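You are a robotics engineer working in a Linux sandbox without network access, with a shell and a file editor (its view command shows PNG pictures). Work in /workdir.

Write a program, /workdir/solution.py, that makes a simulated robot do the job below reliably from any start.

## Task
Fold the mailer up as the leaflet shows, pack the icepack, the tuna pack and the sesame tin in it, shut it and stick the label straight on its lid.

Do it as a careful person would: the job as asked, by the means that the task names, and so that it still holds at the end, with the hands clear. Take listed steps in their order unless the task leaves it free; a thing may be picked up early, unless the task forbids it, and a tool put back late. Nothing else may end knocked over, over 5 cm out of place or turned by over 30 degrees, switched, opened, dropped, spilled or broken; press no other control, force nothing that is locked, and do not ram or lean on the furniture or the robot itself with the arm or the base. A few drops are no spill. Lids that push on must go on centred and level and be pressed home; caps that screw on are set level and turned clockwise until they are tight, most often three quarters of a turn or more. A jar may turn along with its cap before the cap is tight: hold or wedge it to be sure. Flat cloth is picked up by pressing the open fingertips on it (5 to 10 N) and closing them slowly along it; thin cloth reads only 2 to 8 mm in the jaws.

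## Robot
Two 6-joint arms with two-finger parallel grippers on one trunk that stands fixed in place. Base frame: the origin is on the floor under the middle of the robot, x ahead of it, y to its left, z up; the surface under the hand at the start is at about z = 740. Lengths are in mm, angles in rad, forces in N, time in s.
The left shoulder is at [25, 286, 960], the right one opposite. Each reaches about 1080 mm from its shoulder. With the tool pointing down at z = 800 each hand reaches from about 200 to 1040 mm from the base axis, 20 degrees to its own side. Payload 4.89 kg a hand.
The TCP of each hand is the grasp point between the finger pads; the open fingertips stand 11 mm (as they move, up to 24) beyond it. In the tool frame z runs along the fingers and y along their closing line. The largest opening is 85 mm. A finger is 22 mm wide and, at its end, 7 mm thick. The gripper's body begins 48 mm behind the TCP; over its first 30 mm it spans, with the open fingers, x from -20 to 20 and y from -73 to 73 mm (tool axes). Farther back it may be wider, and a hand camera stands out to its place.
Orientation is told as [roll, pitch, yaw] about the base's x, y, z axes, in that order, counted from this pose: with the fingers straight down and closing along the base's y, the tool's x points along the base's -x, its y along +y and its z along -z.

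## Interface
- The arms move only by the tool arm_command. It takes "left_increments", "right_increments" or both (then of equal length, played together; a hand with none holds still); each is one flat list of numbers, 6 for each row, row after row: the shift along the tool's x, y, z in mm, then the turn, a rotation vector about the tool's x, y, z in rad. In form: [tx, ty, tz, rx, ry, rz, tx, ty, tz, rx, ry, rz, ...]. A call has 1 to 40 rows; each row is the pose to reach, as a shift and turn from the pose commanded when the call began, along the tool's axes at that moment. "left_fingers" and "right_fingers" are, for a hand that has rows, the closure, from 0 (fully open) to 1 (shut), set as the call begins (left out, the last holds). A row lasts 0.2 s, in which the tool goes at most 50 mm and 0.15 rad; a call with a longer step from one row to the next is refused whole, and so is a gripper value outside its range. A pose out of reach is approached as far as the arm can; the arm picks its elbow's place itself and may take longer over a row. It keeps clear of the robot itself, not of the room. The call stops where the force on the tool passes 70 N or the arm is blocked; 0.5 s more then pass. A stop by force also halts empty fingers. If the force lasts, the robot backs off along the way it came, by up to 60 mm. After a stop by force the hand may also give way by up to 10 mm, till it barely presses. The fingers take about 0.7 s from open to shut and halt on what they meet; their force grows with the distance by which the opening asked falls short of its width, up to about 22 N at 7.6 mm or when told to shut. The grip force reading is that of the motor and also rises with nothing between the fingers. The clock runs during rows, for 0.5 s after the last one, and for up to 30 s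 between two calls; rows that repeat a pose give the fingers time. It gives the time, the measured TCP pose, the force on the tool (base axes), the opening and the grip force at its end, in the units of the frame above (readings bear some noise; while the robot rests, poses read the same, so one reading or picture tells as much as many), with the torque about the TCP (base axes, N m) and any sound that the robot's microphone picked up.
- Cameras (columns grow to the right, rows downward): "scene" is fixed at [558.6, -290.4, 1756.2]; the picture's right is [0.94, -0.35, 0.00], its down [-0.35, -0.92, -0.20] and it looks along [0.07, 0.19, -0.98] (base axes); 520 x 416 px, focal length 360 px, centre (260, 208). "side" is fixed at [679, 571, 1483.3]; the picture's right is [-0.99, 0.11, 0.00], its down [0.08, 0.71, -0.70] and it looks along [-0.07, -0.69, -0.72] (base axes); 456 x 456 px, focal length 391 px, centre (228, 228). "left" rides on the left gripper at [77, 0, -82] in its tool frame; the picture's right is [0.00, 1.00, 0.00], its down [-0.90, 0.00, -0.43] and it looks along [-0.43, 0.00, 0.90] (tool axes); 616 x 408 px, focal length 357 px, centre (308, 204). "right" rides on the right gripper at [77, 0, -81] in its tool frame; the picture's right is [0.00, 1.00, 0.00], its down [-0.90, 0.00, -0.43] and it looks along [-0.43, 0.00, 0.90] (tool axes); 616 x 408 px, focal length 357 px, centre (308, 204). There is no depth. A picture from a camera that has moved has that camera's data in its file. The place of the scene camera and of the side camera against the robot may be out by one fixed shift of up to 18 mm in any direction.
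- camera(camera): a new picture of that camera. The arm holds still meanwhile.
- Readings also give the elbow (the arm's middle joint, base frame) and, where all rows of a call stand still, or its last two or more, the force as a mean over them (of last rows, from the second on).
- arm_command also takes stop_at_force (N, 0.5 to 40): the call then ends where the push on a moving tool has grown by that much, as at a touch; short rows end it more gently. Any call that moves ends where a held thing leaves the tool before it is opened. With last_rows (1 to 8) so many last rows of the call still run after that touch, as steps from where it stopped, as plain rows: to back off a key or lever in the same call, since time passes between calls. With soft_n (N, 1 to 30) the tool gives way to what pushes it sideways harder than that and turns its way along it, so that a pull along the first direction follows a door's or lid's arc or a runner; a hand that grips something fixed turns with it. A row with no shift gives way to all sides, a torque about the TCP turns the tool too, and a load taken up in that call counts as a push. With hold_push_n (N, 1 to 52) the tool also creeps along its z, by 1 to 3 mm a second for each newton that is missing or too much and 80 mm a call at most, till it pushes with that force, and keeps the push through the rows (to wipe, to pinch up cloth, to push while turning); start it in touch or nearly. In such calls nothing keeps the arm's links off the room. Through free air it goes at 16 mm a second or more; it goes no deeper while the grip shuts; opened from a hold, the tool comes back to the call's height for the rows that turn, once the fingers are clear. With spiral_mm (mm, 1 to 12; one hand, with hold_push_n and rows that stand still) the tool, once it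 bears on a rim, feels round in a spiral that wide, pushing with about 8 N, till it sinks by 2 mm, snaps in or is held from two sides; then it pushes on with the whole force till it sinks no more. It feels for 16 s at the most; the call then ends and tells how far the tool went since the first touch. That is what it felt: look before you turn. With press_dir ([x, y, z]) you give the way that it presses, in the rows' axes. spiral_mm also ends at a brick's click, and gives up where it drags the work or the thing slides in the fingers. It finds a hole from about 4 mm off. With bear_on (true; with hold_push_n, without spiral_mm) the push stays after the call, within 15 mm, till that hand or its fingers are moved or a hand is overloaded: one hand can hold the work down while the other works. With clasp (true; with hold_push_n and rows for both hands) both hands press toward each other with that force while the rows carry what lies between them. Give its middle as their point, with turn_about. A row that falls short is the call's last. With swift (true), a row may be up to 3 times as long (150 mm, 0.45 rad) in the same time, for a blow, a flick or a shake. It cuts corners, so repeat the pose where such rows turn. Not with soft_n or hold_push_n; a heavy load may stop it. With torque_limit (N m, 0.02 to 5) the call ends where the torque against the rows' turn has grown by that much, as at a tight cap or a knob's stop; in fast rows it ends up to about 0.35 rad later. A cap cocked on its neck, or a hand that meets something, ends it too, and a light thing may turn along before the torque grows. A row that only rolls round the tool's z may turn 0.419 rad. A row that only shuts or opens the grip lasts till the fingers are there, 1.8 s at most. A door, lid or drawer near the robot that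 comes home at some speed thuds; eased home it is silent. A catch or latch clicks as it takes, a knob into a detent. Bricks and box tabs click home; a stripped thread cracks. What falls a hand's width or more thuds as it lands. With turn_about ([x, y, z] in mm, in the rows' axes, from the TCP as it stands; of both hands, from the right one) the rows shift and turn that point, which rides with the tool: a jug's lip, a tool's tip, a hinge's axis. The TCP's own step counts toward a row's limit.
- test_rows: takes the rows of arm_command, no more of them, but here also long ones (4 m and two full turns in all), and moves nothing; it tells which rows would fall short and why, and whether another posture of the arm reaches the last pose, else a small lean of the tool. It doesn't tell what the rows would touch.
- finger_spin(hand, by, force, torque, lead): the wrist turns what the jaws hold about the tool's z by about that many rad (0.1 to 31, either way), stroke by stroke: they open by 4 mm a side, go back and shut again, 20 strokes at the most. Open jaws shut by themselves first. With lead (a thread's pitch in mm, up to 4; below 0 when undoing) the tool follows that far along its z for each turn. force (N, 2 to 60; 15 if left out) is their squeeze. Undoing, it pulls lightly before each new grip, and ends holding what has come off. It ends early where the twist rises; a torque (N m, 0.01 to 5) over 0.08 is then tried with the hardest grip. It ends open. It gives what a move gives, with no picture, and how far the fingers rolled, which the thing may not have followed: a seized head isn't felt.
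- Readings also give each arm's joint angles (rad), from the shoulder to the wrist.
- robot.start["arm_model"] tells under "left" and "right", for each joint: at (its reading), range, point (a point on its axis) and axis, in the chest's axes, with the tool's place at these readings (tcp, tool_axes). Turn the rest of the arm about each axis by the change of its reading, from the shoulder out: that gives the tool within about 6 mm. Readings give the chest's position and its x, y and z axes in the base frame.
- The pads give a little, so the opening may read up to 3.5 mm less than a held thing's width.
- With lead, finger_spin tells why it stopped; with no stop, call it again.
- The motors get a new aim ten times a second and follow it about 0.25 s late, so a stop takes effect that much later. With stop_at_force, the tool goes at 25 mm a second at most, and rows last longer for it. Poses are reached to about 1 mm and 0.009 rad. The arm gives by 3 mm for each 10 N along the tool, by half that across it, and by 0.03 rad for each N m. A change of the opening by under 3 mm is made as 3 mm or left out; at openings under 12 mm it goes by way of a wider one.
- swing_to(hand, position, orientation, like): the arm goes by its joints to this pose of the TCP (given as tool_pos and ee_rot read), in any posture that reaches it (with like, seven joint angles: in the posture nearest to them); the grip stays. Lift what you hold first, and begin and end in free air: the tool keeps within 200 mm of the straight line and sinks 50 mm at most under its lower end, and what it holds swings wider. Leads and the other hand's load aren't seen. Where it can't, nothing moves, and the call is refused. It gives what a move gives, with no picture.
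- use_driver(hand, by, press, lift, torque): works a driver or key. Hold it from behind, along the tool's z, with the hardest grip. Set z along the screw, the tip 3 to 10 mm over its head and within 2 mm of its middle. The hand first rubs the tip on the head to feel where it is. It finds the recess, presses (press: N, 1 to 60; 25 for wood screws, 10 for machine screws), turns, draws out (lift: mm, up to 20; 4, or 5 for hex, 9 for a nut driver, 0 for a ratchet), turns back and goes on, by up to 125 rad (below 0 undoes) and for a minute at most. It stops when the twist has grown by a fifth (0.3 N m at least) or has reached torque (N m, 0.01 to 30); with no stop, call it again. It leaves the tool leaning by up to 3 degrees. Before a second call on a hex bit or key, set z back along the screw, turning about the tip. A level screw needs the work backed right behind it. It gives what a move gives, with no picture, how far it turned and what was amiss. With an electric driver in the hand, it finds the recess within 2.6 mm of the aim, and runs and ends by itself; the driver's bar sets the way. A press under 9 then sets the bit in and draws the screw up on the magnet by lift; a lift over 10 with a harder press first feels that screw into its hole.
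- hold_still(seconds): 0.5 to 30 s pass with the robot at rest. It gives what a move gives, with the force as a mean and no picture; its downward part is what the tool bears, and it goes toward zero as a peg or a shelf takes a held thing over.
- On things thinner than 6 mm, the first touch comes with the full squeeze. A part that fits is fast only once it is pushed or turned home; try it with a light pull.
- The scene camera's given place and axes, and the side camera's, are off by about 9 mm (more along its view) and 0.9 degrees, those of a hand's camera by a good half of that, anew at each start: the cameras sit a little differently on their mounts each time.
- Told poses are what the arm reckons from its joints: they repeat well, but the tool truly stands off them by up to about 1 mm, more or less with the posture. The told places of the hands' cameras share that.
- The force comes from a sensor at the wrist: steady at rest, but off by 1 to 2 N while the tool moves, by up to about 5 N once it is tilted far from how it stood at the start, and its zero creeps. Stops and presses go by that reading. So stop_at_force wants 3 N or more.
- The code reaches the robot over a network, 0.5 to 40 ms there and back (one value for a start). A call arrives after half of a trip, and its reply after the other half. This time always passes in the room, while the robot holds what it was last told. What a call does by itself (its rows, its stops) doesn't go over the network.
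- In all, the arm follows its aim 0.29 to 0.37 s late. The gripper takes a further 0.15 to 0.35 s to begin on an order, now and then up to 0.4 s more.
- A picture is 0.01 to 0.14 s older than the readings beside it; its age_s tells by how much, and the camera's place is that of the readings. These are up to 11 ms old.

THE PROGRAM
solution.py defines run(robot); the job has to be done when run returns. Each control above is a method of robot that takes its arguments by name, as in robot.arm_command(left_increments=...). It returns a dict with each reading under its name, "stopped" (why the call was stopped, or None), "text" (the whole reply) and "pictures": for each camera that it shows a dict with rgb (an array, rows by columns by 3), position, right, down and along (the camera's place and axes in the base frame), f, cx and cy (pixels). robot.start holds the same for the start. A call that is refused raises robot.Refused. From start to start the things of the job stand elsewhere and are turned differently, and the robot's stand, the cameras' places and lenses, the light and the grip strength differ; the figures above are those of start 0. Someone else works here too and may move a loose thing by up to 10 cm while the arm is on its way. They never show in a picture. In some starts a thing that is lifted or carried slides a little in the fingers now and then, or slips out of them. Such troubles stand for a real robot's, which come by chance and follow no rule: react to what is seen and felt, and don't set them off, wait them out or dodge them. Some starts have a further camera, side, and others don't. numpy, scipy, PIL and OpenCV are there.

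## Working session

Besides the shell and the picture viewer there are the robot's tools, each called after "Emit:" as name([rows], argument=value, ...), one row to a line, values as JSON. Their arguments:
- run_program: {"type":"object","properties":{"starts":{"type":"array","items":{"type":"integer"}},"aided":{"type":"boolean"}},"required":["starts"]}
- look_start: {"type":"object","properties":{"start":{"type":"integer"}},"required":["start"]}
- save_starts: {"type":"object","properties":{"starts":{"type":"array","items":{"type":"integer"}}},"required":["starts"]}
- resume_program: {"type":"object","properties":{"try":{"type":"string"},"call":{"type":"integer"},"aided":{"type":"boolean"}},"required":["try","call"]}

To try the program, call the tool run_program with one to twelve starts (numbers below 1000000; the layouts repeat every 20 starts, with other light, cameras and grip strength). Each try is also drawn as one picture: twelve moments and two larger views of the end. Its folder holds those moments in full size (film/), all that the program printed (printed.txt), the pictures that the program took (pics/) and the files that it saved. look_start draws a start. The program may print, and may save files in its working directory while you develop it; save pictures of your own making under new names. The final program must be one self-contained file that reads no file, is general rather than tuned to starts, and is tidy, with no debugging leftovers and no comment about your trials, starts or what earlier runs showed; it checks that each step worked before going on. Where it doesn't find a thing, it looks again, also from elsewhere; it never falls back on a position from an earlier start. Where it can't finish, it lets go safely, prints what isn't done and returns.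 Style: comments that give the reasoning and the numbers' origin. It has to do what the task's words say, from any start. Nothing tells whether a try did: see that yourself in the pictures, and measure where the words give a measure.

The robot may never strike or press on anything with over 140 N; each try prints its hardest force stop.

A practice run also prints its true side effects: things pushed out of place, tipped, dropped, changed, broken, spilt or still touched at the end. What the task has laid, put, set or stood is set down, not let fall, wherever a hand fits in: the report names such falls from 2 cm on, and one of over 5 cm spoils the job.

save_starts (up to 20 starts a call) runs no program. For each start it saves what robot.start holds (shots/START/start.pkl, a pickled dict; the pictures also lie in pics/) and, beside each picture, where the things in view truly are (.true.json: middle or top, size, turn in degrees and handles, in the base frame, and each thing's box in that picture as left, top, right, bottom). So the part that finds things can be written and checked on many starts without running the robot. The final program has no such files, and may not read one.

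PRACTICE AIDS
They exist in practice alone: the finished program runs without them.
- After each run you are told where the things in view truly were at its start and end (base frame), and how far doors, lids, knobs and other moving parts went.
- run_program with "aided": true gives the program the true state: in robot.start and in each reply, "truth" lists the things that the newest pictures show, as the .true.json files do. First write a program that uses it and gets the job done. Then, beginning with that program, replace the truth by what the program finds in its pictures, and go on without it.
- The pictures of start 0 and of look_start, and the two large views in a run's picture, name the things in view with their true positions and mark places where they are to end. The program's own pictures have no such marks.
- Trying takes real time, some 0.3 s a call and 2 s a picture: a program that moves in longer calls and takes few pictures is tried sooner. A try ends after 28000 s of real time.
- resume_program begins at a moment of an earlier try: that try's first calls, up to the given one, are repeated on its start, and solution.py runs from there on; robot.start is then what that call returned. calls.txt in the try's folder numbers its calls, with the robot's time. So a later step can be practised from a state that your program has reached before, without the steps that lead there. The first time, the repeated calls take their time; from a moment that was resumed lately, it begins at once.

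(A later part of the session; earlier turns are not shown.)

```bash
cd /workdir && cat src/70_job2*
```

```text
    # ------------------------------------------------------------ packing

    def pick_up(self, good, off_centre, slant):
        """Take the good across its width, by the top 7 mm of its sides."""
        worker = self.worker
        for _ in range(3):
            known = self.goods[good]
            self.arms.frame = Frame(known._replace(yaw=0), -1)
            worker.move(camera_at((0, -10, 270), (0, 0, 20), EY), gap=good.width + 16, dwell=1)
            self.goods[good] = place = find_good([worker.view()], good, TRAY_FLOOR + GOOD_HEIGHT)
            require(place, f"the {good.name} isn't where it was")
            if place.distance(known, 0) < 30:
                break
        # Of the two ways round, the one that keeps the wrist's last joint well within its range.
        yaw = 0 if good.length == good.width else wrap(place.yaw + 45, 180) + 45
        self.arms.frame = Frame(place._replace(yaw=yaw), -1)
        axes, tips = lean(0, -slant, -EY), between_tips(good.width)

        def grasp(z):
            return tip_at((0, -off_centre, z), axes, tips)

        worker.move(grasp(125), grasp(32), dwell=1)
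        # The fingertips feel for what the good lies on: the tray, or the table.
        worker.move(grasp(-1), step=3, stop_at_force=3)
        ground = worker.point(foremost(axes, -UP, worker.gap, EX))[2]
        require(ground < 11, f"a finger landed on top of the {good.name}")
        worker.move(grasp(np.clip(ground + 10, 9, 13)), step=4, dwell=1)
        worker.grip(good.width - 8)
        self.carrying = True
        worker.move(grasp(30), grasp(125), step=25)

    def check_grip(self, good):
        self.carrying = abs(self.worker.gap - good.width) < 5
        require(self.carrying, f"the {good.name} isn't in the fingers")

    def pack(self, good):
        """Stack the good in the middle of the mailer; side by side the three leave no room for fingers."""
        worker, layer = self.worker, GOODS.index(good)
        if not self.goods[good]:
            self.goods[good] = find_good(self.look_over_table(520), good, TRAY_FLOOR + GOOD_HEIGHT)
            self.look()
            require(self.goods[good], f"the {good.name} was not found")
        # The knuckles meet the walls with the fingertips still 35 mm up. So the lowest good is held
        # near one end, with the other end hanging down to the floor.
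        off_centre, slant = (38, 17) if layer == 0 else (0, 0)
        self.pinch_front_wall()
        self.pick_up(good, off_centre, slant)
        self.take_sides(worker.side)

        def over(x, y, z):
            return tip_at((x, y, z), lean(0, 0, -EY), between_tips(good.width))

        # In from the side, ahead of the lid's wing.
        for path in ([worker.aim], [over(-20, min(worker.aim.position[1], -150), 125), over(-5, -off_centre, 125)],
                     [over(0, -off_centre, 110), over(0, -off_centre, 56)]):
            worker.move(*path, step=25, dwell=1)
            self.check_grip(good)
        worker.move(over(0, -off_centre, (33, 28, 42)[layer]), step=2, stop_at_force=3)
        worker.shift(UP * (1 if layer else 3), dwell=1)
        worker.grip(good.width + 4, dwell=3)
        self.carrying = False
        worker.move(over(0, -off_centre, 90), over(-10, -off_centre, 170), step=20)
        self.release_front_wall()

    def is_packed(self, good):
        self.worker.move(camera_at((-10, -20, 330), (0, 0, 20), EY), dwell=1)
        place = find_good([self.worker.view()], good, CARD + GOOD_HEIGHT * (GOODS.index(good) + 1))
        self.stand_by()
        return bool(place) and all(abs(self.mailer.place.from_base(place.origin)[:2]) < (30, 55))

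    # ------------------------------------------------------------ shutting

    @property
    def lid_angle(self):
        """Counted from upright, toward shut."""
        return self.mailer.folds["back"] + self.mailer.folds["lid"] - 90

    def fold_tuck_flap(self):
        """Pinch the flap from its side and turn it to 122 degrees; it then stays at about 60."""
        worker, lid, start = self.worker, self.lid_angle, self.mailer.folds.get("tuck", 0)

        def pinch(a, back=0):
            axes = lean(0, -45, -EY)
            pose = tip_at(vec(0, -42, 135) - axes[:, 2] * back, axes, between_tips(3))
            # Taking the lid back with the last of the turn leaves the gripper room over the walls.
            return with_lid(lid - np.interp(a, (66, 122), (0, 22)), swung(pose, UP * 100, -EY, a))

        self.pinch_front_wall()
        worker.move(pinch(start, 110), pinch(start, 70), gap=45)
        worker.move(pinch(start), step=20, dwell=1)
        worker.grip(0)
        require(1.5 < worker.gap < 5, "the tuck flap isn't in the fingers")
        worker.move(*map(pinch, steps(start, 122, 7)), dwell=2)
        worker.move(*map(pinch, steps(115, 66, 7)), dwell=1)
        worker.grip(30, dwell=2)
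        worker.move(pinch(66, 70))
        self.release_front_wall()

    def fold_wing(self):
        """Turn the wing as far as a pinch can, then squeeze it against the lid; it then stays square."""
        worker, lid, hinge = self.worker, self.lid_angle, vec(0, -79, 0)
        start, axes = self.mailer.folds.get(f"{worker.side} wing", 0), lean(0, -70, -UP)

        def pinch(a, back=0):
            steep = lean(0, -62, -UP)
            pose = tip_at(hinge + (0, -32, 52) - steep[:, 2] * back, steep, between_tips(3))
            return with_lid(lid, swung(pose, hinge, -UP, a))

        def push(a, gap=55, away=0):
            # The front finger pushes, and the other one comes to lie behind the lid.
            along, inward = vec(-sin(a), -cos(a), 0), vec(-cos(a), sin(a), 0)
            contact = foremost(axes, inward, gap, -EX)
            point = hinge + along * 47 - inward * CARD / 2 - EY * away + UP * (58 + contact[0] * axes[2, 0])
            return with_lid(lid, tip_at(point, axes, contact))

        self.pinch_front_wall()
        worker.move(tip_at((40, -215, 210), lean(15, -42, vec(-1, -0.7, 0))), gap=45)
        if start < 45:
            worker.move(pinch(start, 60))
            worker.move(pinch(start), step=20, dwell=1)
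            worker.grip(0)
            require(1.5 < worker.gap < 5, "the wing isn't in the fingers")
            worker.move(*map(pinch, steps(start, 120, 7.5)), dwell=2)
            worker.move(*map(pinch, steps(113, 64, 7)), dwell=1)
            worker.grip(30, dwell=2)
            worker.move(pinch(64, 65))
        worker.move(pinch(30, 75), push(50, away=50), gap=55)
        worker.move(*map(push, range(50, 131, 10)), step=12)
        for a, gap in ((145, 43), (157, 31), (164, 20)):
            worker.move(push(a, gap), gap=gap, step=5, dwell=1)
        squeeze = tip_at(hinge + (-4.5, 48, 62), axes, between_tips(12) - EX * 9)
        worker.move(with_lid(lid, squeeze), gap=12, step=3, dwell=3)
        worker.move(push(150, 35), gap=35, step=5, dwell=1)
        worker.move(*map(push, (130, 115, 100, 85)), push(85, away=70), gap=55, step=15)
        worker.move(tip_at((20, -230, 170), lean(0, -45)))
        self.release_front_wall()

    def hold_side_wall(self):
        """The holder presses on the outer half of its side wall's top, which the lid leaves free."""
        axes, tips = lean(0, 25, EY), between_tips(64) - EX * 4.5
        poses = [tip_at((-5, y, z), axes, tips) for y, z in ((110, 124), (90, 82), (90, 73.5))]
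        self.holder.move(poses[0], gap=64)
        self.check_unmoved()
        self.holder.move(poses[1], dwell=1)
        self.holder.move(poses[2], step=4)
        self.holder.push(38, -UP, dwell=8, bear_on=True)

    def shut_lid(self):
        """Bring the lid down, with its flap bent in far enough to pass behind the front wall."""
        worker, start = self.worker, min(self.lid_angle, 60)

        def on_lid(a, radius):
            return LID_HINGE + turn(-EY, a) @ (CARD / 2, 0, radius)

        def from_behind(a, away=CARD / 2):
            axes, face = turn(EY, max(14 - a, 0)) @ lean(0, np.interp(a, (-35, 60), (-58, -30))), turn(-EY, a)
            return touching(LID_HINGE + face @ (away, -35, 76), axes, -face[:, 0])

        def rear_finger(a, slant, gap=FULL_GAP, radius=82):
            axes, point = lean(slant, 0, -EY), on_lid(a, radius)
            rearward = axes[:, 1] * np.sign(axes[0, 1])
            # While the lid is steeper than the finger, it is the lid's end that touches the pad.
            point += rearward * max((on_lid(a, 101.5) - point) @ rearward, 0)
            return tip_at(point, axes, pad_end(axes, gap, EX))

        def astride(a, tuck, down_lid, down_flap):
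            # One fingertip on the lid and one on the flap, that far from the crease between them.
            rear = on_lid(a, 100 - down_lid)
            front = LID_HINGE + turn(-EY, a) @ (UP * 100 + turn(-EY, tuck) @ (CARD / 2, 0, down_flap))
            gap, slope = np.linalg.norm(rear - front), np.degrees(np.arctan2(*(rear - front)[::-2]))
            return tip_at((rear + front) / 2, lean(-slope, 0, -EY), between_tips(gap)), gap

        self.hold_side_wall()
        behind = from_behind(start, 14)
        worker.move(tip_at((60, -220, 190), lean(25, -60)), shifted(behind, vec(15, -80, 40)), behind, gap=0)
        # Pushed to 70 degrees the lid stays at about 35, where the fingers can come down astride it.
        worker.move(*map(from_behind, steps(start, 70, 7)), step=15, dwell=1)
        worker.move(*map(from_behind, steps(63, 25, 8)), from_behind(25, 30), step=15, dwell=1)
        worker.move(shifted(rear_finger(30, 10), UP * 45), gap=FULL_GAP)
        worker.move(*(rear_finger(a, 12) for a in (30, 37, 43)), step=15, dwell=1)
        for slant, gap, radius in ((12, 72, 78), (10, 62, 74)):
            worker.move(rear_finger(43, slant, gap, radius), gap=gap, step=4, dwell=1)
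        for bend in ((85, 28, 44), (103, 32, 42), (118, 35, 40)):
            pose, gap = astride(43, *bend)
            worker.move(pose, gap=gap, step=5, dwell=1)
        worker.move(*(astride(a, 118, 35, 40)[0] for a in (47, 51, 55)), astride(61, 112, 35, 38)[0], step=5, dwell=1)
        # The flap's end is now behind the front wall, and the front finger lets it go.
        for a, slant, gap, radius in ((62, -5, 60, 66), (63, 3, FULL_GAP, 68)):
            worker.move(rear_finger(a, slant, gap, radius), gap=gap, step=5, dwell=1)
        worker.move(*(rear_finger(a, 3, radius=70) for a in range(66, 91, 4)), step=6, dwell=1)
        for _ in range(3):
            if worker.force[2] < 12:
                worker.shift(-UP * 2, dwell=2)
        worker.shift(UP * 60, step=8)
        self.lift_holder()

    # ------------------------------------------------------------ labelling

    def look_at_label(self):
        """Aim the frame at the label on its feeder, as seen from right above it."""
        worker = self.worker
        for attempt in range(4):
            known = self.label
            self.arms.frame = Frame(known._replace(yaw=0), 1)
            worker.move(camera_at((0, 10, 300), (0, 0, FEEDER_HEIGHT), -EY), gap=0, dwell=1)
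            views = [worker.view()]
            rough = search_label(views, known._replace(yaw=0), 130)
            middle, axes, support = fit_label(views, rough.to_base(UP * (FEEDER_HEIGHT + 2)), rough.axes,
                                              (10, 10, 1, 1, 3, 8))
            self.label = Place(*middle[:2], np.degrees(np.arctan2(-axes[0, 1], axes[1, 1])))
            if support < 0.5:
                self.label = search_label(self.look_over_table(480 + 40 * attempt), Place(700, 0, 0), 620)
            elif self.label.distance(known, 0) < 30:
                self.arms.frame = Frame(self.label, 1)
                return
        raise Setback("the label was not found")

    def peel_label(self):
        """Pinch the edge that juts out of the feeder, and lift the label off."""
        worker, gap = self.worker, 16
        edge = vec(LABEL_BITE - 23, 0, FEEDER_HEIGHT)

        def lower_finger(x, z, opening=gap):
            return tip_at(edge + (x, 0, z), LABEL_GRIP, pad_end(LABEL_GRIP, opening, -UP))

        self.look_at_label()
        worker.move(shifted(lower_finger(-25, -6), vec(-20, 0, 70)), lower_finger(-25, -6), gap=gap, dwell=2)
        worker.move(lower_finger(0, -6), lower_finger(-1, 2), step=5, dwell=1)
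        worker.move(lower_finger(1, 7, 0), gap=0, step=3, dwell=4)
        worker.move(lower_finger(0, 18, 0), lower_finger(-15, 45, 0), lower_finger(-15, 90, 0), step=8)

    def stick_label(self):
        """Lay the label down from its far edge on, and hold it there while the fingers draw out."""
        worker, holder, free = self.worker, self.holder, 46 - LABEL_BITE
        self.peel_label()
        self.take_sides(worker.side)
        # The label droops 2 degrees more than the fingers dip.
        touch = vec(23 - free * cos(LABEL_DIP + 2), LABEL_Y, LID_TOP - 1 + free * sin(LABEL_DIP + 2))
        laid = vec(LABEL_BITE - 21.5, LABEL_Y, LID_TOP + 6)
        worker.move(tip_at(touch + (0, -150, 70), LABEL_GRIP), dwell=1)
        self.look(hands=[holder])
        self.arms.move({worker: [tip_at(touch + UP * 40, LABEL_GRIP)],
                        holder: [camera_at((90, 20, 330), (0, LABEL_Y, 125), -EY)]}, dwell=2)
        view = holder.view()
        self.mailer, _ = fit_mailer([view], self.mailer)
        self.take_sides(worker.side)
        slip = self.label_slip(view)

        def held(point, on_tool=SHUT_TIP):
            position, axes = tip_at(point, LABEL_GRIP, on_tool)
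            return Pose(position - axes @ slip.axes.T @ slip.position, axes @ slip.axes.T)

        worker.move(held(touch + UP * 40), held(touch + UP * 6), dwell=2)
        worker.move(held(touch), held((touch + laid) / 2 - EX * 2), held(laid), step=3, dwell=2)
        holder.move(*(touching((x, LABEL_Y, LID_TOP + z), lean(25, 0, EY)) for x, z in ((30, 68), (13, 11), (13, 1))),
                    step=20)
        holder.push(7, -UP, dwell=8, bear_on=True)
        worker.move(held(laid + UP * 2, pad_end(LABEL_GRIP, 12, -UP)), gap=12, step=3, dwell=3)
        worker.shift((-20, 0, 4), step=2, dwell=1)
        worker.move(shifted(worker.aim, vec(-30, -100, 60)), self.lookout(worker))
        self.lift_holder()
        self.press_label()

    def label_slip(self, view):
        """How the label is shifted and turned from its planned place in the fingers, in tool axes."""
        position, tool = self.worker.measured
        middle, axes = SHUT_TIP + UP * (23 - LABEL_BITE), np.column_stack([UP, EX, EY])
        seen, seen_axes, support = fit_label([view], position + tool @ middle, tool @ axes, (4, 4, 1, 1, 3, 5))
        require(support > 0.4, "the label isn't in the fingers")
        long_side = seen_axes[:, 1] @ tool
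        spin = turn(EY, np.degrees(np.arctan2(-long_side[2], long_side[0])))
        return Pose((seen - position) @ tool * (1, 0, 1) - spin @ middle, spin)

    def press_label(self):
        """Dab the label down all over; wiping would drag the mailer along. 4 mm of give make about 6 N."""
        spots = [(x, LABEL_Y + y * (-1) ** i) for i, x in enumerate((17, 6, -6, -17)) for y in (-34, -11, 11, 34)]
        self.holder.move(*(touching((x, y, LID_TOP + z), lean(0, 0, EY)) for x, y in spots for z in (7, -4, -4, -4, 7, 7)))
        self.holder.shift(UP * 60)

    def is_labelled(self):
        self.worker.move(camera_at((-30, LABEL_Y, 300), (0, LABEL_Y, LID_TOP)), dwell=1)
        place = self.mailer.place
        goal = place.to_base((0, LABEL_Y, LID_TOP))
        middle, axes, support = fit_label([self.worker.view()], goal, place.axes, (10, 10, 1, 1, 1, 8))
        self.stand_by()
        return support > 0.5 and np.linalg.norm(middle - goal) < 12 and abs(axes[:, 1] @ place.axes[:, 0]) < sin(5)

    # ------------------------------------------------------------ the order of work

    def back_off(self):
        """Set down what is carried, let go, and draw both hands up and away."""
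        for hand in (self.worker, self.holder):
            hand.commanded = hand.measured
            with suppress(Setback):
                if self.carrying and hand is self.worker:
                    hand.shift(UP * (9 - hand.point()[2]), step=3, stop_at_force=3)
                if hand.point()[2] < 250:
                    hand.grip(hand.gap + 12, dwell=3)
                    hand.shift(UP * 25 - hand.aim.axes[:, 2] * 50, step=15)
                    hand.shift(UP * max(250 - hand.point()[2], 0))
        self.carrying = False

    def achieve(self, side, action, folds, slack=0, also=None, check=None, attempts=3):
        """Do a step, with that side's hand as the worker, until the cameras show its effect."""
        trouble = "it didn't stay"
        for _ in range(attempts):
            self.take_sides(side)
            try:
                action()
            except Setback as setback:
                trouble = setback
                self.back_off()
            self.take_sides(side)
            self.look({**folds, **(also or {})})
            bent = all(abs(self.mailer.folds[name] - angle) < slack for name, angle in folds.items())
            if bent and (not check or check()):
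                return
        raise Setback(trouble)

    def fold_up(self):
        first = self.bring_blank_to_work()
        # Overbending a wall splays its ears, which meet the flat side panels.
        self.achieve(first, self.fold_back_wall, {"back": 93}, 9, also={"left back ear": -28, "right back ear": -28})
        self.achieve(first, self.fold_front_wall, {"front": 85}, 12, also={"left front ear": -11, "right front ear": -11})
        for side in (first, OTHER[first]):
            self.achieve(side, self.fold_ears, {f"{side} front ear": 85, f"{side} back ear": 85}, 18)
        for side in ("right", "left"):
            self.achieve(side, self.fold_side_wall, {f"{side} {part}": 90 for part in ("outer", "top", "inner")}, 15)

    def pack_all(self):
        self.achieve("left", self.bend_lid_back, {"lid": -34}, 12)
        for good in GOODS:
            self.achieve("left", partial(self.pack, good), {}, check=partial(self.is_packed, good), attempts=6)

    def shut(self):
        self.achieve("left", self.fold_tuck_flap, {"tuck": 62}, 15)
        for side in ("left", "right"):
            self.achieve(side, self.fold_wing, {f"{side} wing": 92}, 12)
        self.achieve("right", self.shut_lid, {"lid": 91, "tuck": 88}, 8)

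    def label_lid(self):
        self.achieve("right", self.stick_label, {}, check=self.is_labelled)


def run(robot):
    job = Job(robot)
    stages = {"finding the things": job.survey, "measuring the blank": job.calibrate, "folding": job.fold_up,
              "packing": job.pack_all, "shutting": job.shut, "labelling": job.label_lid}
    for index, stage in enumerate(stages.values()):
        try:
            stage()
        except (Setback, robot.Refused) as trouble:
            job.back_off()
            print(f"Stopped: {trouble}. Not done: {', '.join(list(stages)[index:])}.")
            return
    print("The mailer is folded, packed, shut and labelled.")
```

```bash
cd /workdir && cat dev/tail.py && cat dev/ed.py && cat dev/rec.py && cat dev/last && ls dev && ls runs | tail -5
```

```text
# ================================================================ development only
import sys, pickle, traceback, time
np.set_printoptions(suppress=True, linewidth=200, precision=1)
TRUE_NAME = {"front": "front wall", "back": "back wall", "lid": "lid", "tuck": "tuck flap"}
for _s in ("left", "right"):
    for _m, _n in (("front ear", "front ear"), ("back ear", "back ear"), ("outer", "outer wall"), ("top", "wall top"), ("inner", "inner wall"), ("wing", "lid wing")):
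        TRUE_NAME[f"{_s} {_m}"] = f"{_s} {_n}"
def short(n): return n if " " not in n else "".join(w[0] for w in n.split())
class Dev:
    T, calls, records, job, clock = {}, 0, [], None, 0
class Spy:
    def __init__(s, robot): s.r, s.start, s.Refused = robot, robot.start, robot.Refused; s.note(robot.start)
    def note(s, r):
        for t in r.get("truth", []):
            old = Dev.T.get(t["name"])
            if old and t["name"] in ("mailer", "icepack", "tuna pack", "sesame tin", "label", "goods tray", "label feeder") and np.linalg.norm(np.subtract(old["centre"], t["centre"])) > 12:
                print("      moved:", t["name"], old["centre"], old["yaw"], "->", t["centre"], t["yaw"], "tilt", t["tilt"])
            Dev.T[t["name"]] = t
        Dev.clock = r.get("clock", Dev.clock)
        return r
    def camera(s, camera):
        Dev.calls += 1; r = s.note(s.r.camera(camera=camera)); r["pictures"][camera]["call"] = Dev.calls; return r
    def arm_command(s, **a):
        Dev.calls += 1; r = s.note(s.r.arm_command(**a)); f = sys._getframe()
        while not isinstance(f.f_locals.get("self"), Job) and f.f_code.co_name != "DEV_RUN": f = f.f_back
        o = f"   {Dev.calls} {f.f_code.co_name}:{f.f_lineno} t{r['clock']:.0f}"; j = Dev.job; keep, j.arms.readings = j.arms.readings, r
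        for h in j.arms.hands.values():
            if h.side + "_increments" in a: o += f" |{h.side[0]} {h.point().round().astype(int)} F{h.force.round().astype(int)} g{h.gap:.1f}"
        j.arms.readings = keep
        now = {t["name"]: t for t in r.get("truth", [])}
        for n, tn in TRUE_NAME.items():
            v = now.get("mailer " + tn, {}).get("now")
            if v is not None and abs(v - Dev.shown.get(n, 0)) > 2: o += f" {short(n)}={v:.0f}"; Dev.shown[n] = v
        if r["stopped"]: o += " STOP " + r["stopped"][:70]
        if r.get("heard"): o += f" HEARD {r['heard']}"
        print(re.sub(r"(?<=\S) +", " ", o).replace("[ ", "[")); return r
Dev.shown = {}
def true_mailer():
    if "mailer" not in Dev.T: return None
    t = Dev.T["mailer"]
    return Mailer(Place(*t["centre"][:2], wrap(t["yaw"] + 90)), {n: Dev.T["mailer " + tn]["now"] for n, tn in TRUE_NAME.items() if "mailer " + tn in Dev.T})
_View = View.__init__
def _init(s, camera, picture, mount): _View(s, camera, picture, mount); s.call = picture.get("call")
View.__init__ = _init
def plain(m): return m and (tuple(m.place), dict(m.folds), tuple(m.tilt))
def record(kind, views, **k):
    Dev.records.append(dict(kind=kind, views=[(v.call, v.camera, v.mount.copy()) for v in views], truth=dict(Dev.T), **k))
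def compare(m):
    t = true_mailer()
    if not t: return f"{np.array(m.place)} " + " ".join(f"{short(n)}={a:.0f}" for n, a in m.folds.items())
    return f"{np.array(m.place)} err{np.subtract(m.place, t.place)} " + " ".join(f"{short(n)}={m.folds.get(n, 0):.0f}({a:.0f})" for n, a in t.folds.items() if abs(m.folds.get(n, 0) - a) > 4)
_locate = Job.locate
def locate(s, views, expected):
    record("locate", views, before=plain(s.mailer), expected=expected); t0 = time.time()
    m, seen = _locate(s, views, expected)
    print(f"  look@{views[0].call} seen={seen} misfit={mismatch(views, m):.4f} {time.time() - t0:.1f}s", compare(m))
    if TRUST_TRUTH:
        t = true_mailer()
        if m.place.distance(t.place) > 3.5: m = m._replace(place=t.place)
        m = m._replace(folds={n: t.folds.get(n, a) if abs(t.folds.get(n, a) - a) > 4 else a for n, a in m.folds.items()}); seen = True
    return m, seen
Job.locate = locate
_fit = fit_mailer
def fit_mailer(views, guess, loose=None, mounts=None):
    m, n = _fit(views, guess, loose, mounts); who = sys._getframe(1).f_code.co_name
    if who not in ("locate", "<lambda>"):
        record(who, views, before=plain(guess)); print(f"  {who}@{views[0].call} support={n}", compare(m) if who != "check_unmoved" else f"moved {m.place.distance(guess.place):.1f}", mounts or "")
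    return m, n
_good = find_good
def find_good(views, good, top):
    p = _good(views, good, top); t = Dev.T.get(good.name); record("good", views, good=good.name, top=top)
    print(f"  {good.name}@{views[0].call}", p and np.array(p), t and (t["centre"], wrap(t["yaw"], 180), t["tilt"])); return p
_label = fit_label
def fit_label(views, middle, axes, spread):
    m, a, n = _label(views, middle, axes, spread); t = Dev.T.get("label"); record("label", views, middle=middle, axes=axes, spread=spread)
    print(f"  label@{views[0].call} {m} shift{(m - middle) @ axes} yaw {np.degrees(np.arctan2(-a[0, 1], a[1, 1])):.1f} support {n:.2f}", t and (t["centre"], t["yaw"] + 90, t["tilt"])); return m, a, n
_achieve = Job.achieve
def achieve(s, side, action, *a, **k):
    print("==", getattr(action, "__name__", None) or action.args[0].name, side, "call", Dev.calls, "t", Dev.clock); _achieve(s, side, action, *a, **k)
Job.achieve = achieve
def _setback(s, *a): Exception.__init__(s, *a); print("  !! SETBACK", *a)
Setback.__init__ = _setback
_job = Job.__init__
def _jinit(s, robot): Dev.job = s; _job(s, robot)
Job.__init__ = _jinit
_best = Room.best_place
def best_place(s, sweeps, now):
    p, m = _best(s, sweeps, now); print("  best place", np.array(p), round(m, 1), "edge", s.edge); return p, m
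Room.best_place = best_place
_run = run
def run(robot):
    keep, sys.stdout = sys.stdout, open("log.txt", "w")
    try: (DEV_RUN or _run)(Spy(robot))
    except Exception: traceback.print_exc(file=sys.stdout)
    finally:
        sys.stdout.close(); sys.stdout = keep; pickle.dump(Dev.records, open("records.pkl", "wb"))
        lines = open("log.txt").read().split("\n"); print("\n".join([l for l in lines if "SETBACK" in l][:6] + lines[-2:-1])[:900])
DEV_RUN = None
def resumed(robot, side, mounts=None, place=None, folds=None):
    j = Job(robot)
    for c in ("scene",): robot.camera(c)
    t = true_mailer(); j.mailer = Mailer(Place(*place) if place else t.place, {n: a for n, a in {**t.folds, **(folds or {})}.items() if abs(a) > 5})
    for h, m in (mounts or {}).items(): j.arms.hands[h].mount[:] = m
    j.goods = {g: Place(*Dev.T[g.name]["centre"][:2], Dev.T[g.name]["yaw"]) if g.name in Dev.T else None for g in GOODS}
    if "label" in Dev.T: j.label = Place(*Dev.T["label"]["centre"][:2], Dev.T["label"]["yaw"] + 90)
    class Still:
        def best_place(s, sweeps, now): return now, 0
    j.room = Still(); j.take_sides(side)
    for h in j.arms.hands.values(): h.loaded = np.linalg.norm(h.force) > 6
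    return j
def tell(*names): print("    >>", {n: Dev.T["mailer " + TRUE_NAME[n]]["now"] for n in names})
import glob
def sub(old,new):
    hits=[(f,open(f).read()) for f in sorted(glob.glob('/workdir/src/*.py'))]
    hits=[(f,s) for f,s in hits if old in s]
    assert len(hits)==1 and hits[0][1].count(old)==1,(len(hits),old[:70])
    open(hits[0][0],'w').write(hits[0][1].replace(old,new))
def between(a,b,new):
    """Replace from the start of a up to (not including) b."""
    hits=[(f,s) for f in sorted(glob.glob('/workdir/src/*.py')) for s in [open(f).read()] if a in s]
    assert len(hits)==1 and hits[0][1].count(a)==1,(len(hits),a[:70])
    f,s=hits[0]; i=s.index(a); j=s.index(b,i+1) if b else len(s); open(f,'w').write(s[:i]+new+s[j:])
import sys; exec(sys.stdin.read())
"""Offline replay of recorded looks."""
import sys,glob,json,pickle,time
exec(''.join(open(f).read() for f in sorted(glob.glob('/workdir/src/*.py'))))
np.set_printoptions(suppress=True,linewidth=200,precision=1)
TRUE_NAME = {"front": "front wall", "back": "back wall", "lid": "lid", "tuck": "tuck flap"}
for _s in ("left", "right"):
    for _m, _n in (("front ear", "front ear"), ("back ear", "back ear"), ("outer", "outer wall"), ("top", "wall top"), ("inner", "inner wall"), ("wing", "lid wing")):
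        TRUE_NAME[f"{_s} {_m}"] = f"{_s} {_n}"
def short(n): return n if " " not in n else "".join(w[0] for w in n.split())
def rundir(r): return glob.glob(f'/workdir/runs/{r}*')[0]
def records(r): return [dict(x,run=rundir(r)) for x in pickle.load(open(rundir(r)+'/records.pkl','rb'))]
def load(d,call,cam,mount):
    fs=sorted((f for f in glob.glob(f'{d}/pics/*.png') if '/000_' not in f),key=lambda f:int(f.split('/')[-1].split('_')[0]))
    L=[l.split() for l in open(d+'/calls.txt') if l[0].isdigit()]; cams=[int(l[0]) for l in L if l[-1]=='camera'][-len(fs):]
    off=0 if 'survey@' in open(d+'/log.txt').read() else cams[0]-1
    f=fs[cams.index(call+off)][:-4]; assert f.endswith(cam); p=json.load(open(f+'.json')); p['rgb']=cv2.imread(f+'.png')[...,::-1]
    return View(cam,p,mount.copy())
def views(rec): return [load(rec['run'],*v) for v in rec['views']]
def mk(t): return Mailer(Place(*t[0]),t[1],t[2])
def true(rec):
    T=rec['truth']; t=T['mailer']
    return Mailer(Place(*t["centre"][:2], wrap(t["yaw"] + 90)), {n: T["mailer " + tn]["now"] for n, tn in TRUE_NAME.items() if "mailer " + tn in T})
def cmp(m,t): return f"err{np.subtract(m.place, t.place)} " + " ".join(f"{short(n)}={m.folds.get(n, 0):.0f}({a:.0f})" for n, a in t.folds.items() if abs(m.folds.get(n, 0) - a) > 3)
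def overlay(v,m,marks=True):
    im=np.uint8(v.rgb[...,::-1]).copy()
    if m is None: return im
    fr=m.frames(); mask=v.silhouette(fr)
    if marks:
        im[v.card>cv2.dilate(mask,square(3))]=(255,0,255); im[(v.warm&cv2.erode(mask,square(3)))>0]=(0,255,0)
    for n,(a,s) in fr.items():
        c=np.array([(x,y,CARD/2) for x,y in PANELS[n].outline])@a.T+s; cv2.polylines(im,[np.int32(v.project(c)*16)],True,(0,255,255),1,cv2.LINE_AA,4)
    return im
def sheet(ims,cols=2,out='/workdir/tmp/o.png',scale=1):
    ims=list(ims)+[np.zeros_like(ims[0])]*(-len(ims)%cols)
    cv2.imwrite(out,cv2.resize(np.vstack([np.hstack(ims[i:i+cols]) for i in range(0,len(ims),cols)]),None,fx=scale,fy=scale,interpolation=cv2.INTER_AREA))
class J(Job):
    def __init__(s,m): s.mailer=m
exec(sys.stdin.read())
#!/bin/bash
cd /workdir; d=$(ls -d runs/* | tail -1); cut -c1-${1:-170} $d/log.txt
__pycache__
build
e1.py
e10.py
e11.py
e12.py
e13.py
e14.py
e15.py
e2.py
e3.py
e4.py
e5.py
e6.py
e7.py
e8.py
e9.py
ed.py
fake.py
g.py
kin.py
last
lib0.py
lib1.py
lib2.py
lib3.py
map_swept.py
mk
mont.py
off.py
ortho.py
ortho_all.py
rec.py
s1.py
s2.py
s3.py
s4.py
s5.py
s6.py
s7.py
sim.py
t5.py
t6.py
t7.py
tail.py
v1.py
v2.py
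v3.py
v4.py
v5.py
043_start43
044_start43
045_start43
046_start43
047_start43
```

```bash
cd /workdir && cat dev/sim.py && cat dev/kin.py | head -120
```

```text
"""Offline: the final code on the MuJoCo stand-in, perception replaced."""
import sys,glob; sys.path.insert(0,'/workdir/dev')
exec(''.join(open(f).read() for f in sorted(glob.glob('/workdir/src/*.py'))))
SHORT={'mailer front wall':'FW','mailer back wall':'BW','mailer lid':'LID','mailer tuck flap':'TUCK'}
MINE={'front':'FW','back':'BW','lid':'LID','tuck':'TUCK'}
for s_,c_ in (('left','L'),('right','R')):
    for n_,m_,k_ in (('front ear','front ear','fe'),('back ear','back ear','be'),('outer wall','outer','out'),('wall top','top','top'),('inner wall','inner','in'),('lid wing','wing','wing')):
        SHORT[f'mailer {s_} {n_}']=c_+k_; MINE[f'{s_} {m_}']=c_+k_
from fake import Fake
import fake as F
np.set_printoptions(suppress=True,linewidth=200,precision=1)
def require(c,m): pass
Hand.view=lambda s:None
_grip=Hand.grip
Hand.grip=lambda s,gap,dwell=4:_grip(s,gap or 3,dwell)
class NoRoom:
    def best_place(s,sw,now): return now,0
class SimJob(Job):
    def check_unmoved(s): pass
    def lift_by_edge(s,c,*a):
        pad=super().lift_by_edge(c,*a); s.arms.robot.put(**({'BW':10} if c is BACK else {'FW':15})); return pad
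    def look(s,expected=None,hands=None):
        s.stand_by(*(hands or ())); r=s.arms.robot
        if expected:
            print('  got',{k:round(np.degrees(r.d.qpos[r.J.index(MINE[k])])) for k in expected})
            r.put(**{MINE[k]:v for k,v in expected.items()}); s.mailer=s.mailer.folded(expected)
            for k in expected:
                if 'inner' in k: c=MINE[k][0]; r.latch('BW','FW',*[c+k for k in('fe','be','out','top','in')]); s.mailer=s.mailer.folded({'back':89})
    def achieve(s,side,action,*a,**k):
        print('==',getattr(action,'__name__','pack'),side); s.marks.append((getattr(action,'__name__','pack'),side,len(s.arms.robot.trace)))
        k['check']=None; super().achieve(side,action,*a,**k)
    def bring_blank_to_work(s): s.take_sides('right'); s.stand_by(); return 'right'
    def look_at_label(s):
        s.arms.frame=Frame(s.label._replace(yaw=0),1); s.worker.move(camera_at((0,10,300),(0,0,FEEDER_HEIGHT),-EY),gap=0); s.arms.frame=Frame(s.label,1)
    def label_slip(s,v): return Pose(np.zeros(3),np.eye(3))
def fit_mailer(v,g,*a,**k): return g,999
def new(k=3,c=(530,-29),yaw=0):
    import json,pickle
    r=Fake(k,c,np.radians(yaw)); r.quiet=True; j=SimJob(r); j.marks=[]; j.mailer=Mailer(Place(*c,yaw),{}); j.room=NoRoom(); j.take_sides('right')
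    T={t['name']:t for f in glob.glob(f'/workdir/shots/{k}/pics/*.true.json') for t in json.load(open(f))['things']}
    j.goods={g:Place(*T[g.name]['centre'][:2],T[g.name]['yaw']) for g in GOODS}; j.label=Place(*T['label']['centre'][:2],T['label']['yaw']+90); j.T=T
    global find_good
    find_good=lambda v,g,t:j.goods[g]
    return r,j
exec(sys.stdin.read())
import numpy as np
from scipy.spatial.transform import Rotation as Rot
def rod(a,t):
    K=np.array([[0,-a[2],a[1]],[a[2],0,-a[0]],[-a[1],a[0],0]]); return np.eye(3)+np.sin(t)*K+(1-np.cos(t))*K@K
class Arm:
    def __init__(s,start,h):
        m=start['arm_model'][h]; i=[0,1,3,4,5,6]; s.i=i
        s.q0=np.array(m['at'])[i]; s.rng=np.array(m['range'])[i]
        o=np.array(start['chest position'])
        s.pt=np.array(m['point'])[i]+o; s.ax=np.array(m['axis'])[i]; s.ax/=np.linalg.norm(s.ax,axis=1)[:,None]
        s.p=np.array(m['tcp'])+o; s.R=Rot.from_matrix(np.array(m['tool_axes']).T).as_matrix()
    def fk(s,q):
        R=np.eye(3); t=np.zeros(3); P=[];A=[]
        for k in range(6):
            P.append(R@s.pt[k]+t); A.append(R@s.ax[k])
            r=rod(s.ax[k],q[k]-s.q0[k]); t=t+R@(s.pt[k]-r@s.pt[k]); R=R@r
        return R@s.p+t,R@s.R,np.array(P),np.array(A)
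    def ik(s,p,R,q,it=40):
        q=q.copy()
        for _ in range(it):
            pp,RR,P,A=s.fk(q); e=np.r_[p-pp,300*Rot.from_matrix(R@RR.T).as_rotvec()]
            if np.linalg.norm(e)<0.05: break
            J=np.vstack([np.cross(A,pp-P).T,300*A.T]); d=J.T@np.linalg.solve(J@J.T+25*np.eye(6),e)
            q=np.clip(q+d*min(1,0.3/np.abs(d).max()),s.rng[:,0],s.rng[:,1])
        return q,np.linalg.norm(e)
```

```bash
cd /workdir && sed -n '/^def tell/,$p' solution.py; grep -v '^   [0-9]' runs/047_start43/log.txt | cut -c1-200 | head -60
```

```text
def tell(*names): print("    >>", {n: Dev.T["mailer " + TRUE_NAME[n]]["now"] for n in names})
TRUST_TRUTH = True
def DEV_RUN(robot):
    j = resumed(robot, "right", place=(504.2, -4.4, -2.5)); w = j.worker; crease, y, radius, inward, camera = BACK, -102, 155.5, unit((-0.945, 0.326, 0)), vec(0.326, 0.945, 0); gap = 46
    rng = np.random.default_rng(1)
    def ax(s): return pointing(inward * sin(s) - UP * cos(s), camera)
    for k in range(5):
      for name, s0, rise, s1, push in (("A", 5, 0.3, 5, 5.5), ("B", 5, 0.3, 18, 5.5), ("C", 5, -0.3, 5, 5.5), ("D", 2, 0, 16, 5.5)):
        start = crease.point(0, radius, CARD / 2, y) - inward * 7 + np.cross(UP, inward) * rng.uniform(-2, 2)
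        axes = ax(s0); pad = pad_end(axes, gap, -inward)
        w.move(*(tip_at(start + UP * z, axes, pad) for z in (40, 6)), gap=gap, step=30, dwell=1)
        w.move(tip_at(start - UP * 2, axes, pad), step=1.5, stop_at_force=3); z0 = w.point(pad)[2]
        w.shift(inward * 7.5 + UP * rise, step=2)
        for _ in range(2): w.push(push, inward, dwell=5)
        z1 = w.point(pad)[2]; f = w.force; origin = w.point(pad) - crease.along(0) * radius
        path = [tip_at(origin + crease.along(a) * radius, ax(np.interp(a, (0, 8), (s0, s1))), pad) for a in np.linspace(0, 15, 5)[1:]]
        w.push(push, turn(-EY, 7) @ inward, *path, step=10)
        robot.camera("scene")
        print("RES", name, f"z {z0:.1f} {z1:.1f} F{f} -> F{w.force} creep {(w.pose.position - path[-1].position) @ inward:.1f}", Dev.T["mailer back wall"]["now"], Dev.T["mailer lid"]["now"])
        w.shift(crease.along(15) * 25, step=8, dwell=1)
        w.move(*(tip_at((180, -80, z), ax(0), pad_end(ax(0), 0, EX)) for z in (60, 20, 3, 2, 2, 30)), gap=0)
RES A z 0.7 1.4 F[ 4.3 -3.2  0.1] -> F[ 4.3 -1.  -0.1] creep 0.1 9.4 7.2
RES B z 0.8 3.3 F[ 2.  -0.4  4. ] -> F[-0.8  0.8 -0.1] creep 14.0 -0.0 0.0
RES C z 0.6 0.3 F[ 4.9 -1.8  0.1] -> F[ 4.1 -1.4 -0.5] creep 0.2 9.6 7.4
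RES D z 1.4 3.0 F[ 1.7 -0.8  3.8] -> F[-0.6  0.6 -0.1] creep 13.8 -0.0 0.0
RES A z 0.8 1.7 F[ 4.7 -3.6 -0.4] -> F[ 3.5 -1.3  0. ] creep 0.3 9.4 7.2
RES B z 0.8 1.6 F[ 4.6 -2.7 -0.3] -> F[ 2.3  1.3 -0.9] creep 0.1 9.0 6.6
RES C z 0.6 0.6 F[ 4.5 -3.2  0.5] -> F[ 4.4 -1.5  0.3] creep 0.4 9.3 7.4
RES D z 1.8 3.1 F[ 1.9 -1.   3.8] -> F[-0.6 -0.3 -0.7] creep 13.1 -0.0 0.0
RES A z 0.8 3.3 F[ 2.  -0.8  3.5] -> F[-0.4 -0.3  0.1] creep 13.8 -0.0 0.0
RES B z 0.4 1.5 F[ 5.3 -2.  -0.2] -> F[ 2.2 -0.  -0.3] creep -0.1 8.9 6.4
RES C z 0.9 0.5 F[ 4.9 -2.8  0. ] -> F[ 4.1 -1.9  0. ] creep 0.5 9.3 7.4
RES D z 1.5 2.9 F[ 2.7 -0.7  3.6] -> F[-0.4  0.7 -0.3] creep 13.3 -0.0 0.0
RES A z 0.9 3.3 F[ 2.1 -1.3  3.5] -> F[-0.1  0.1 -0.9] creep 13.7 -0.0 0.0
RES B z 0.9 1.8 F[ 4.5 -3.3 -0.3] -> F[ 2.1  0.8 -0.7] creep -0.3 8.9 6.1
RES C z 0.7 0.6 F[ 5.2 -1.9  0.4] -> F[ 4.2 -1.5 -0.1] creep -0.4 9.3 7.2
RES D z 1.4 2.5 F[ 1.6 -0.4  2.3] -> F[-0.5  0.7 -0.6] creep 11.7 -0.0 0.0
RES A z 1.1 3.4 F[ 1.7 -1.   3.6] -> F[-0.3  0.4 -1.1] creep 14.2 -0.0 0.0
RES B z 1.0 1.6 F[ 4.4 -2.8 -0.5] -> F[ 3.3 -0.6 -0.6] creep 0.1 9.1 6.6
RES C z 0.7 0.5 F[ 2.5 -1.6  0.9] -> F[ 3.8 -0.9 -0.4] creep 0.9 9.8 7.6
RES D z 1.3 1.4 F[ 3.7 -0.7  1.1] -> F[ 2.5 -0.1 -0.3] creep 0.7 8.9 6.4
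```

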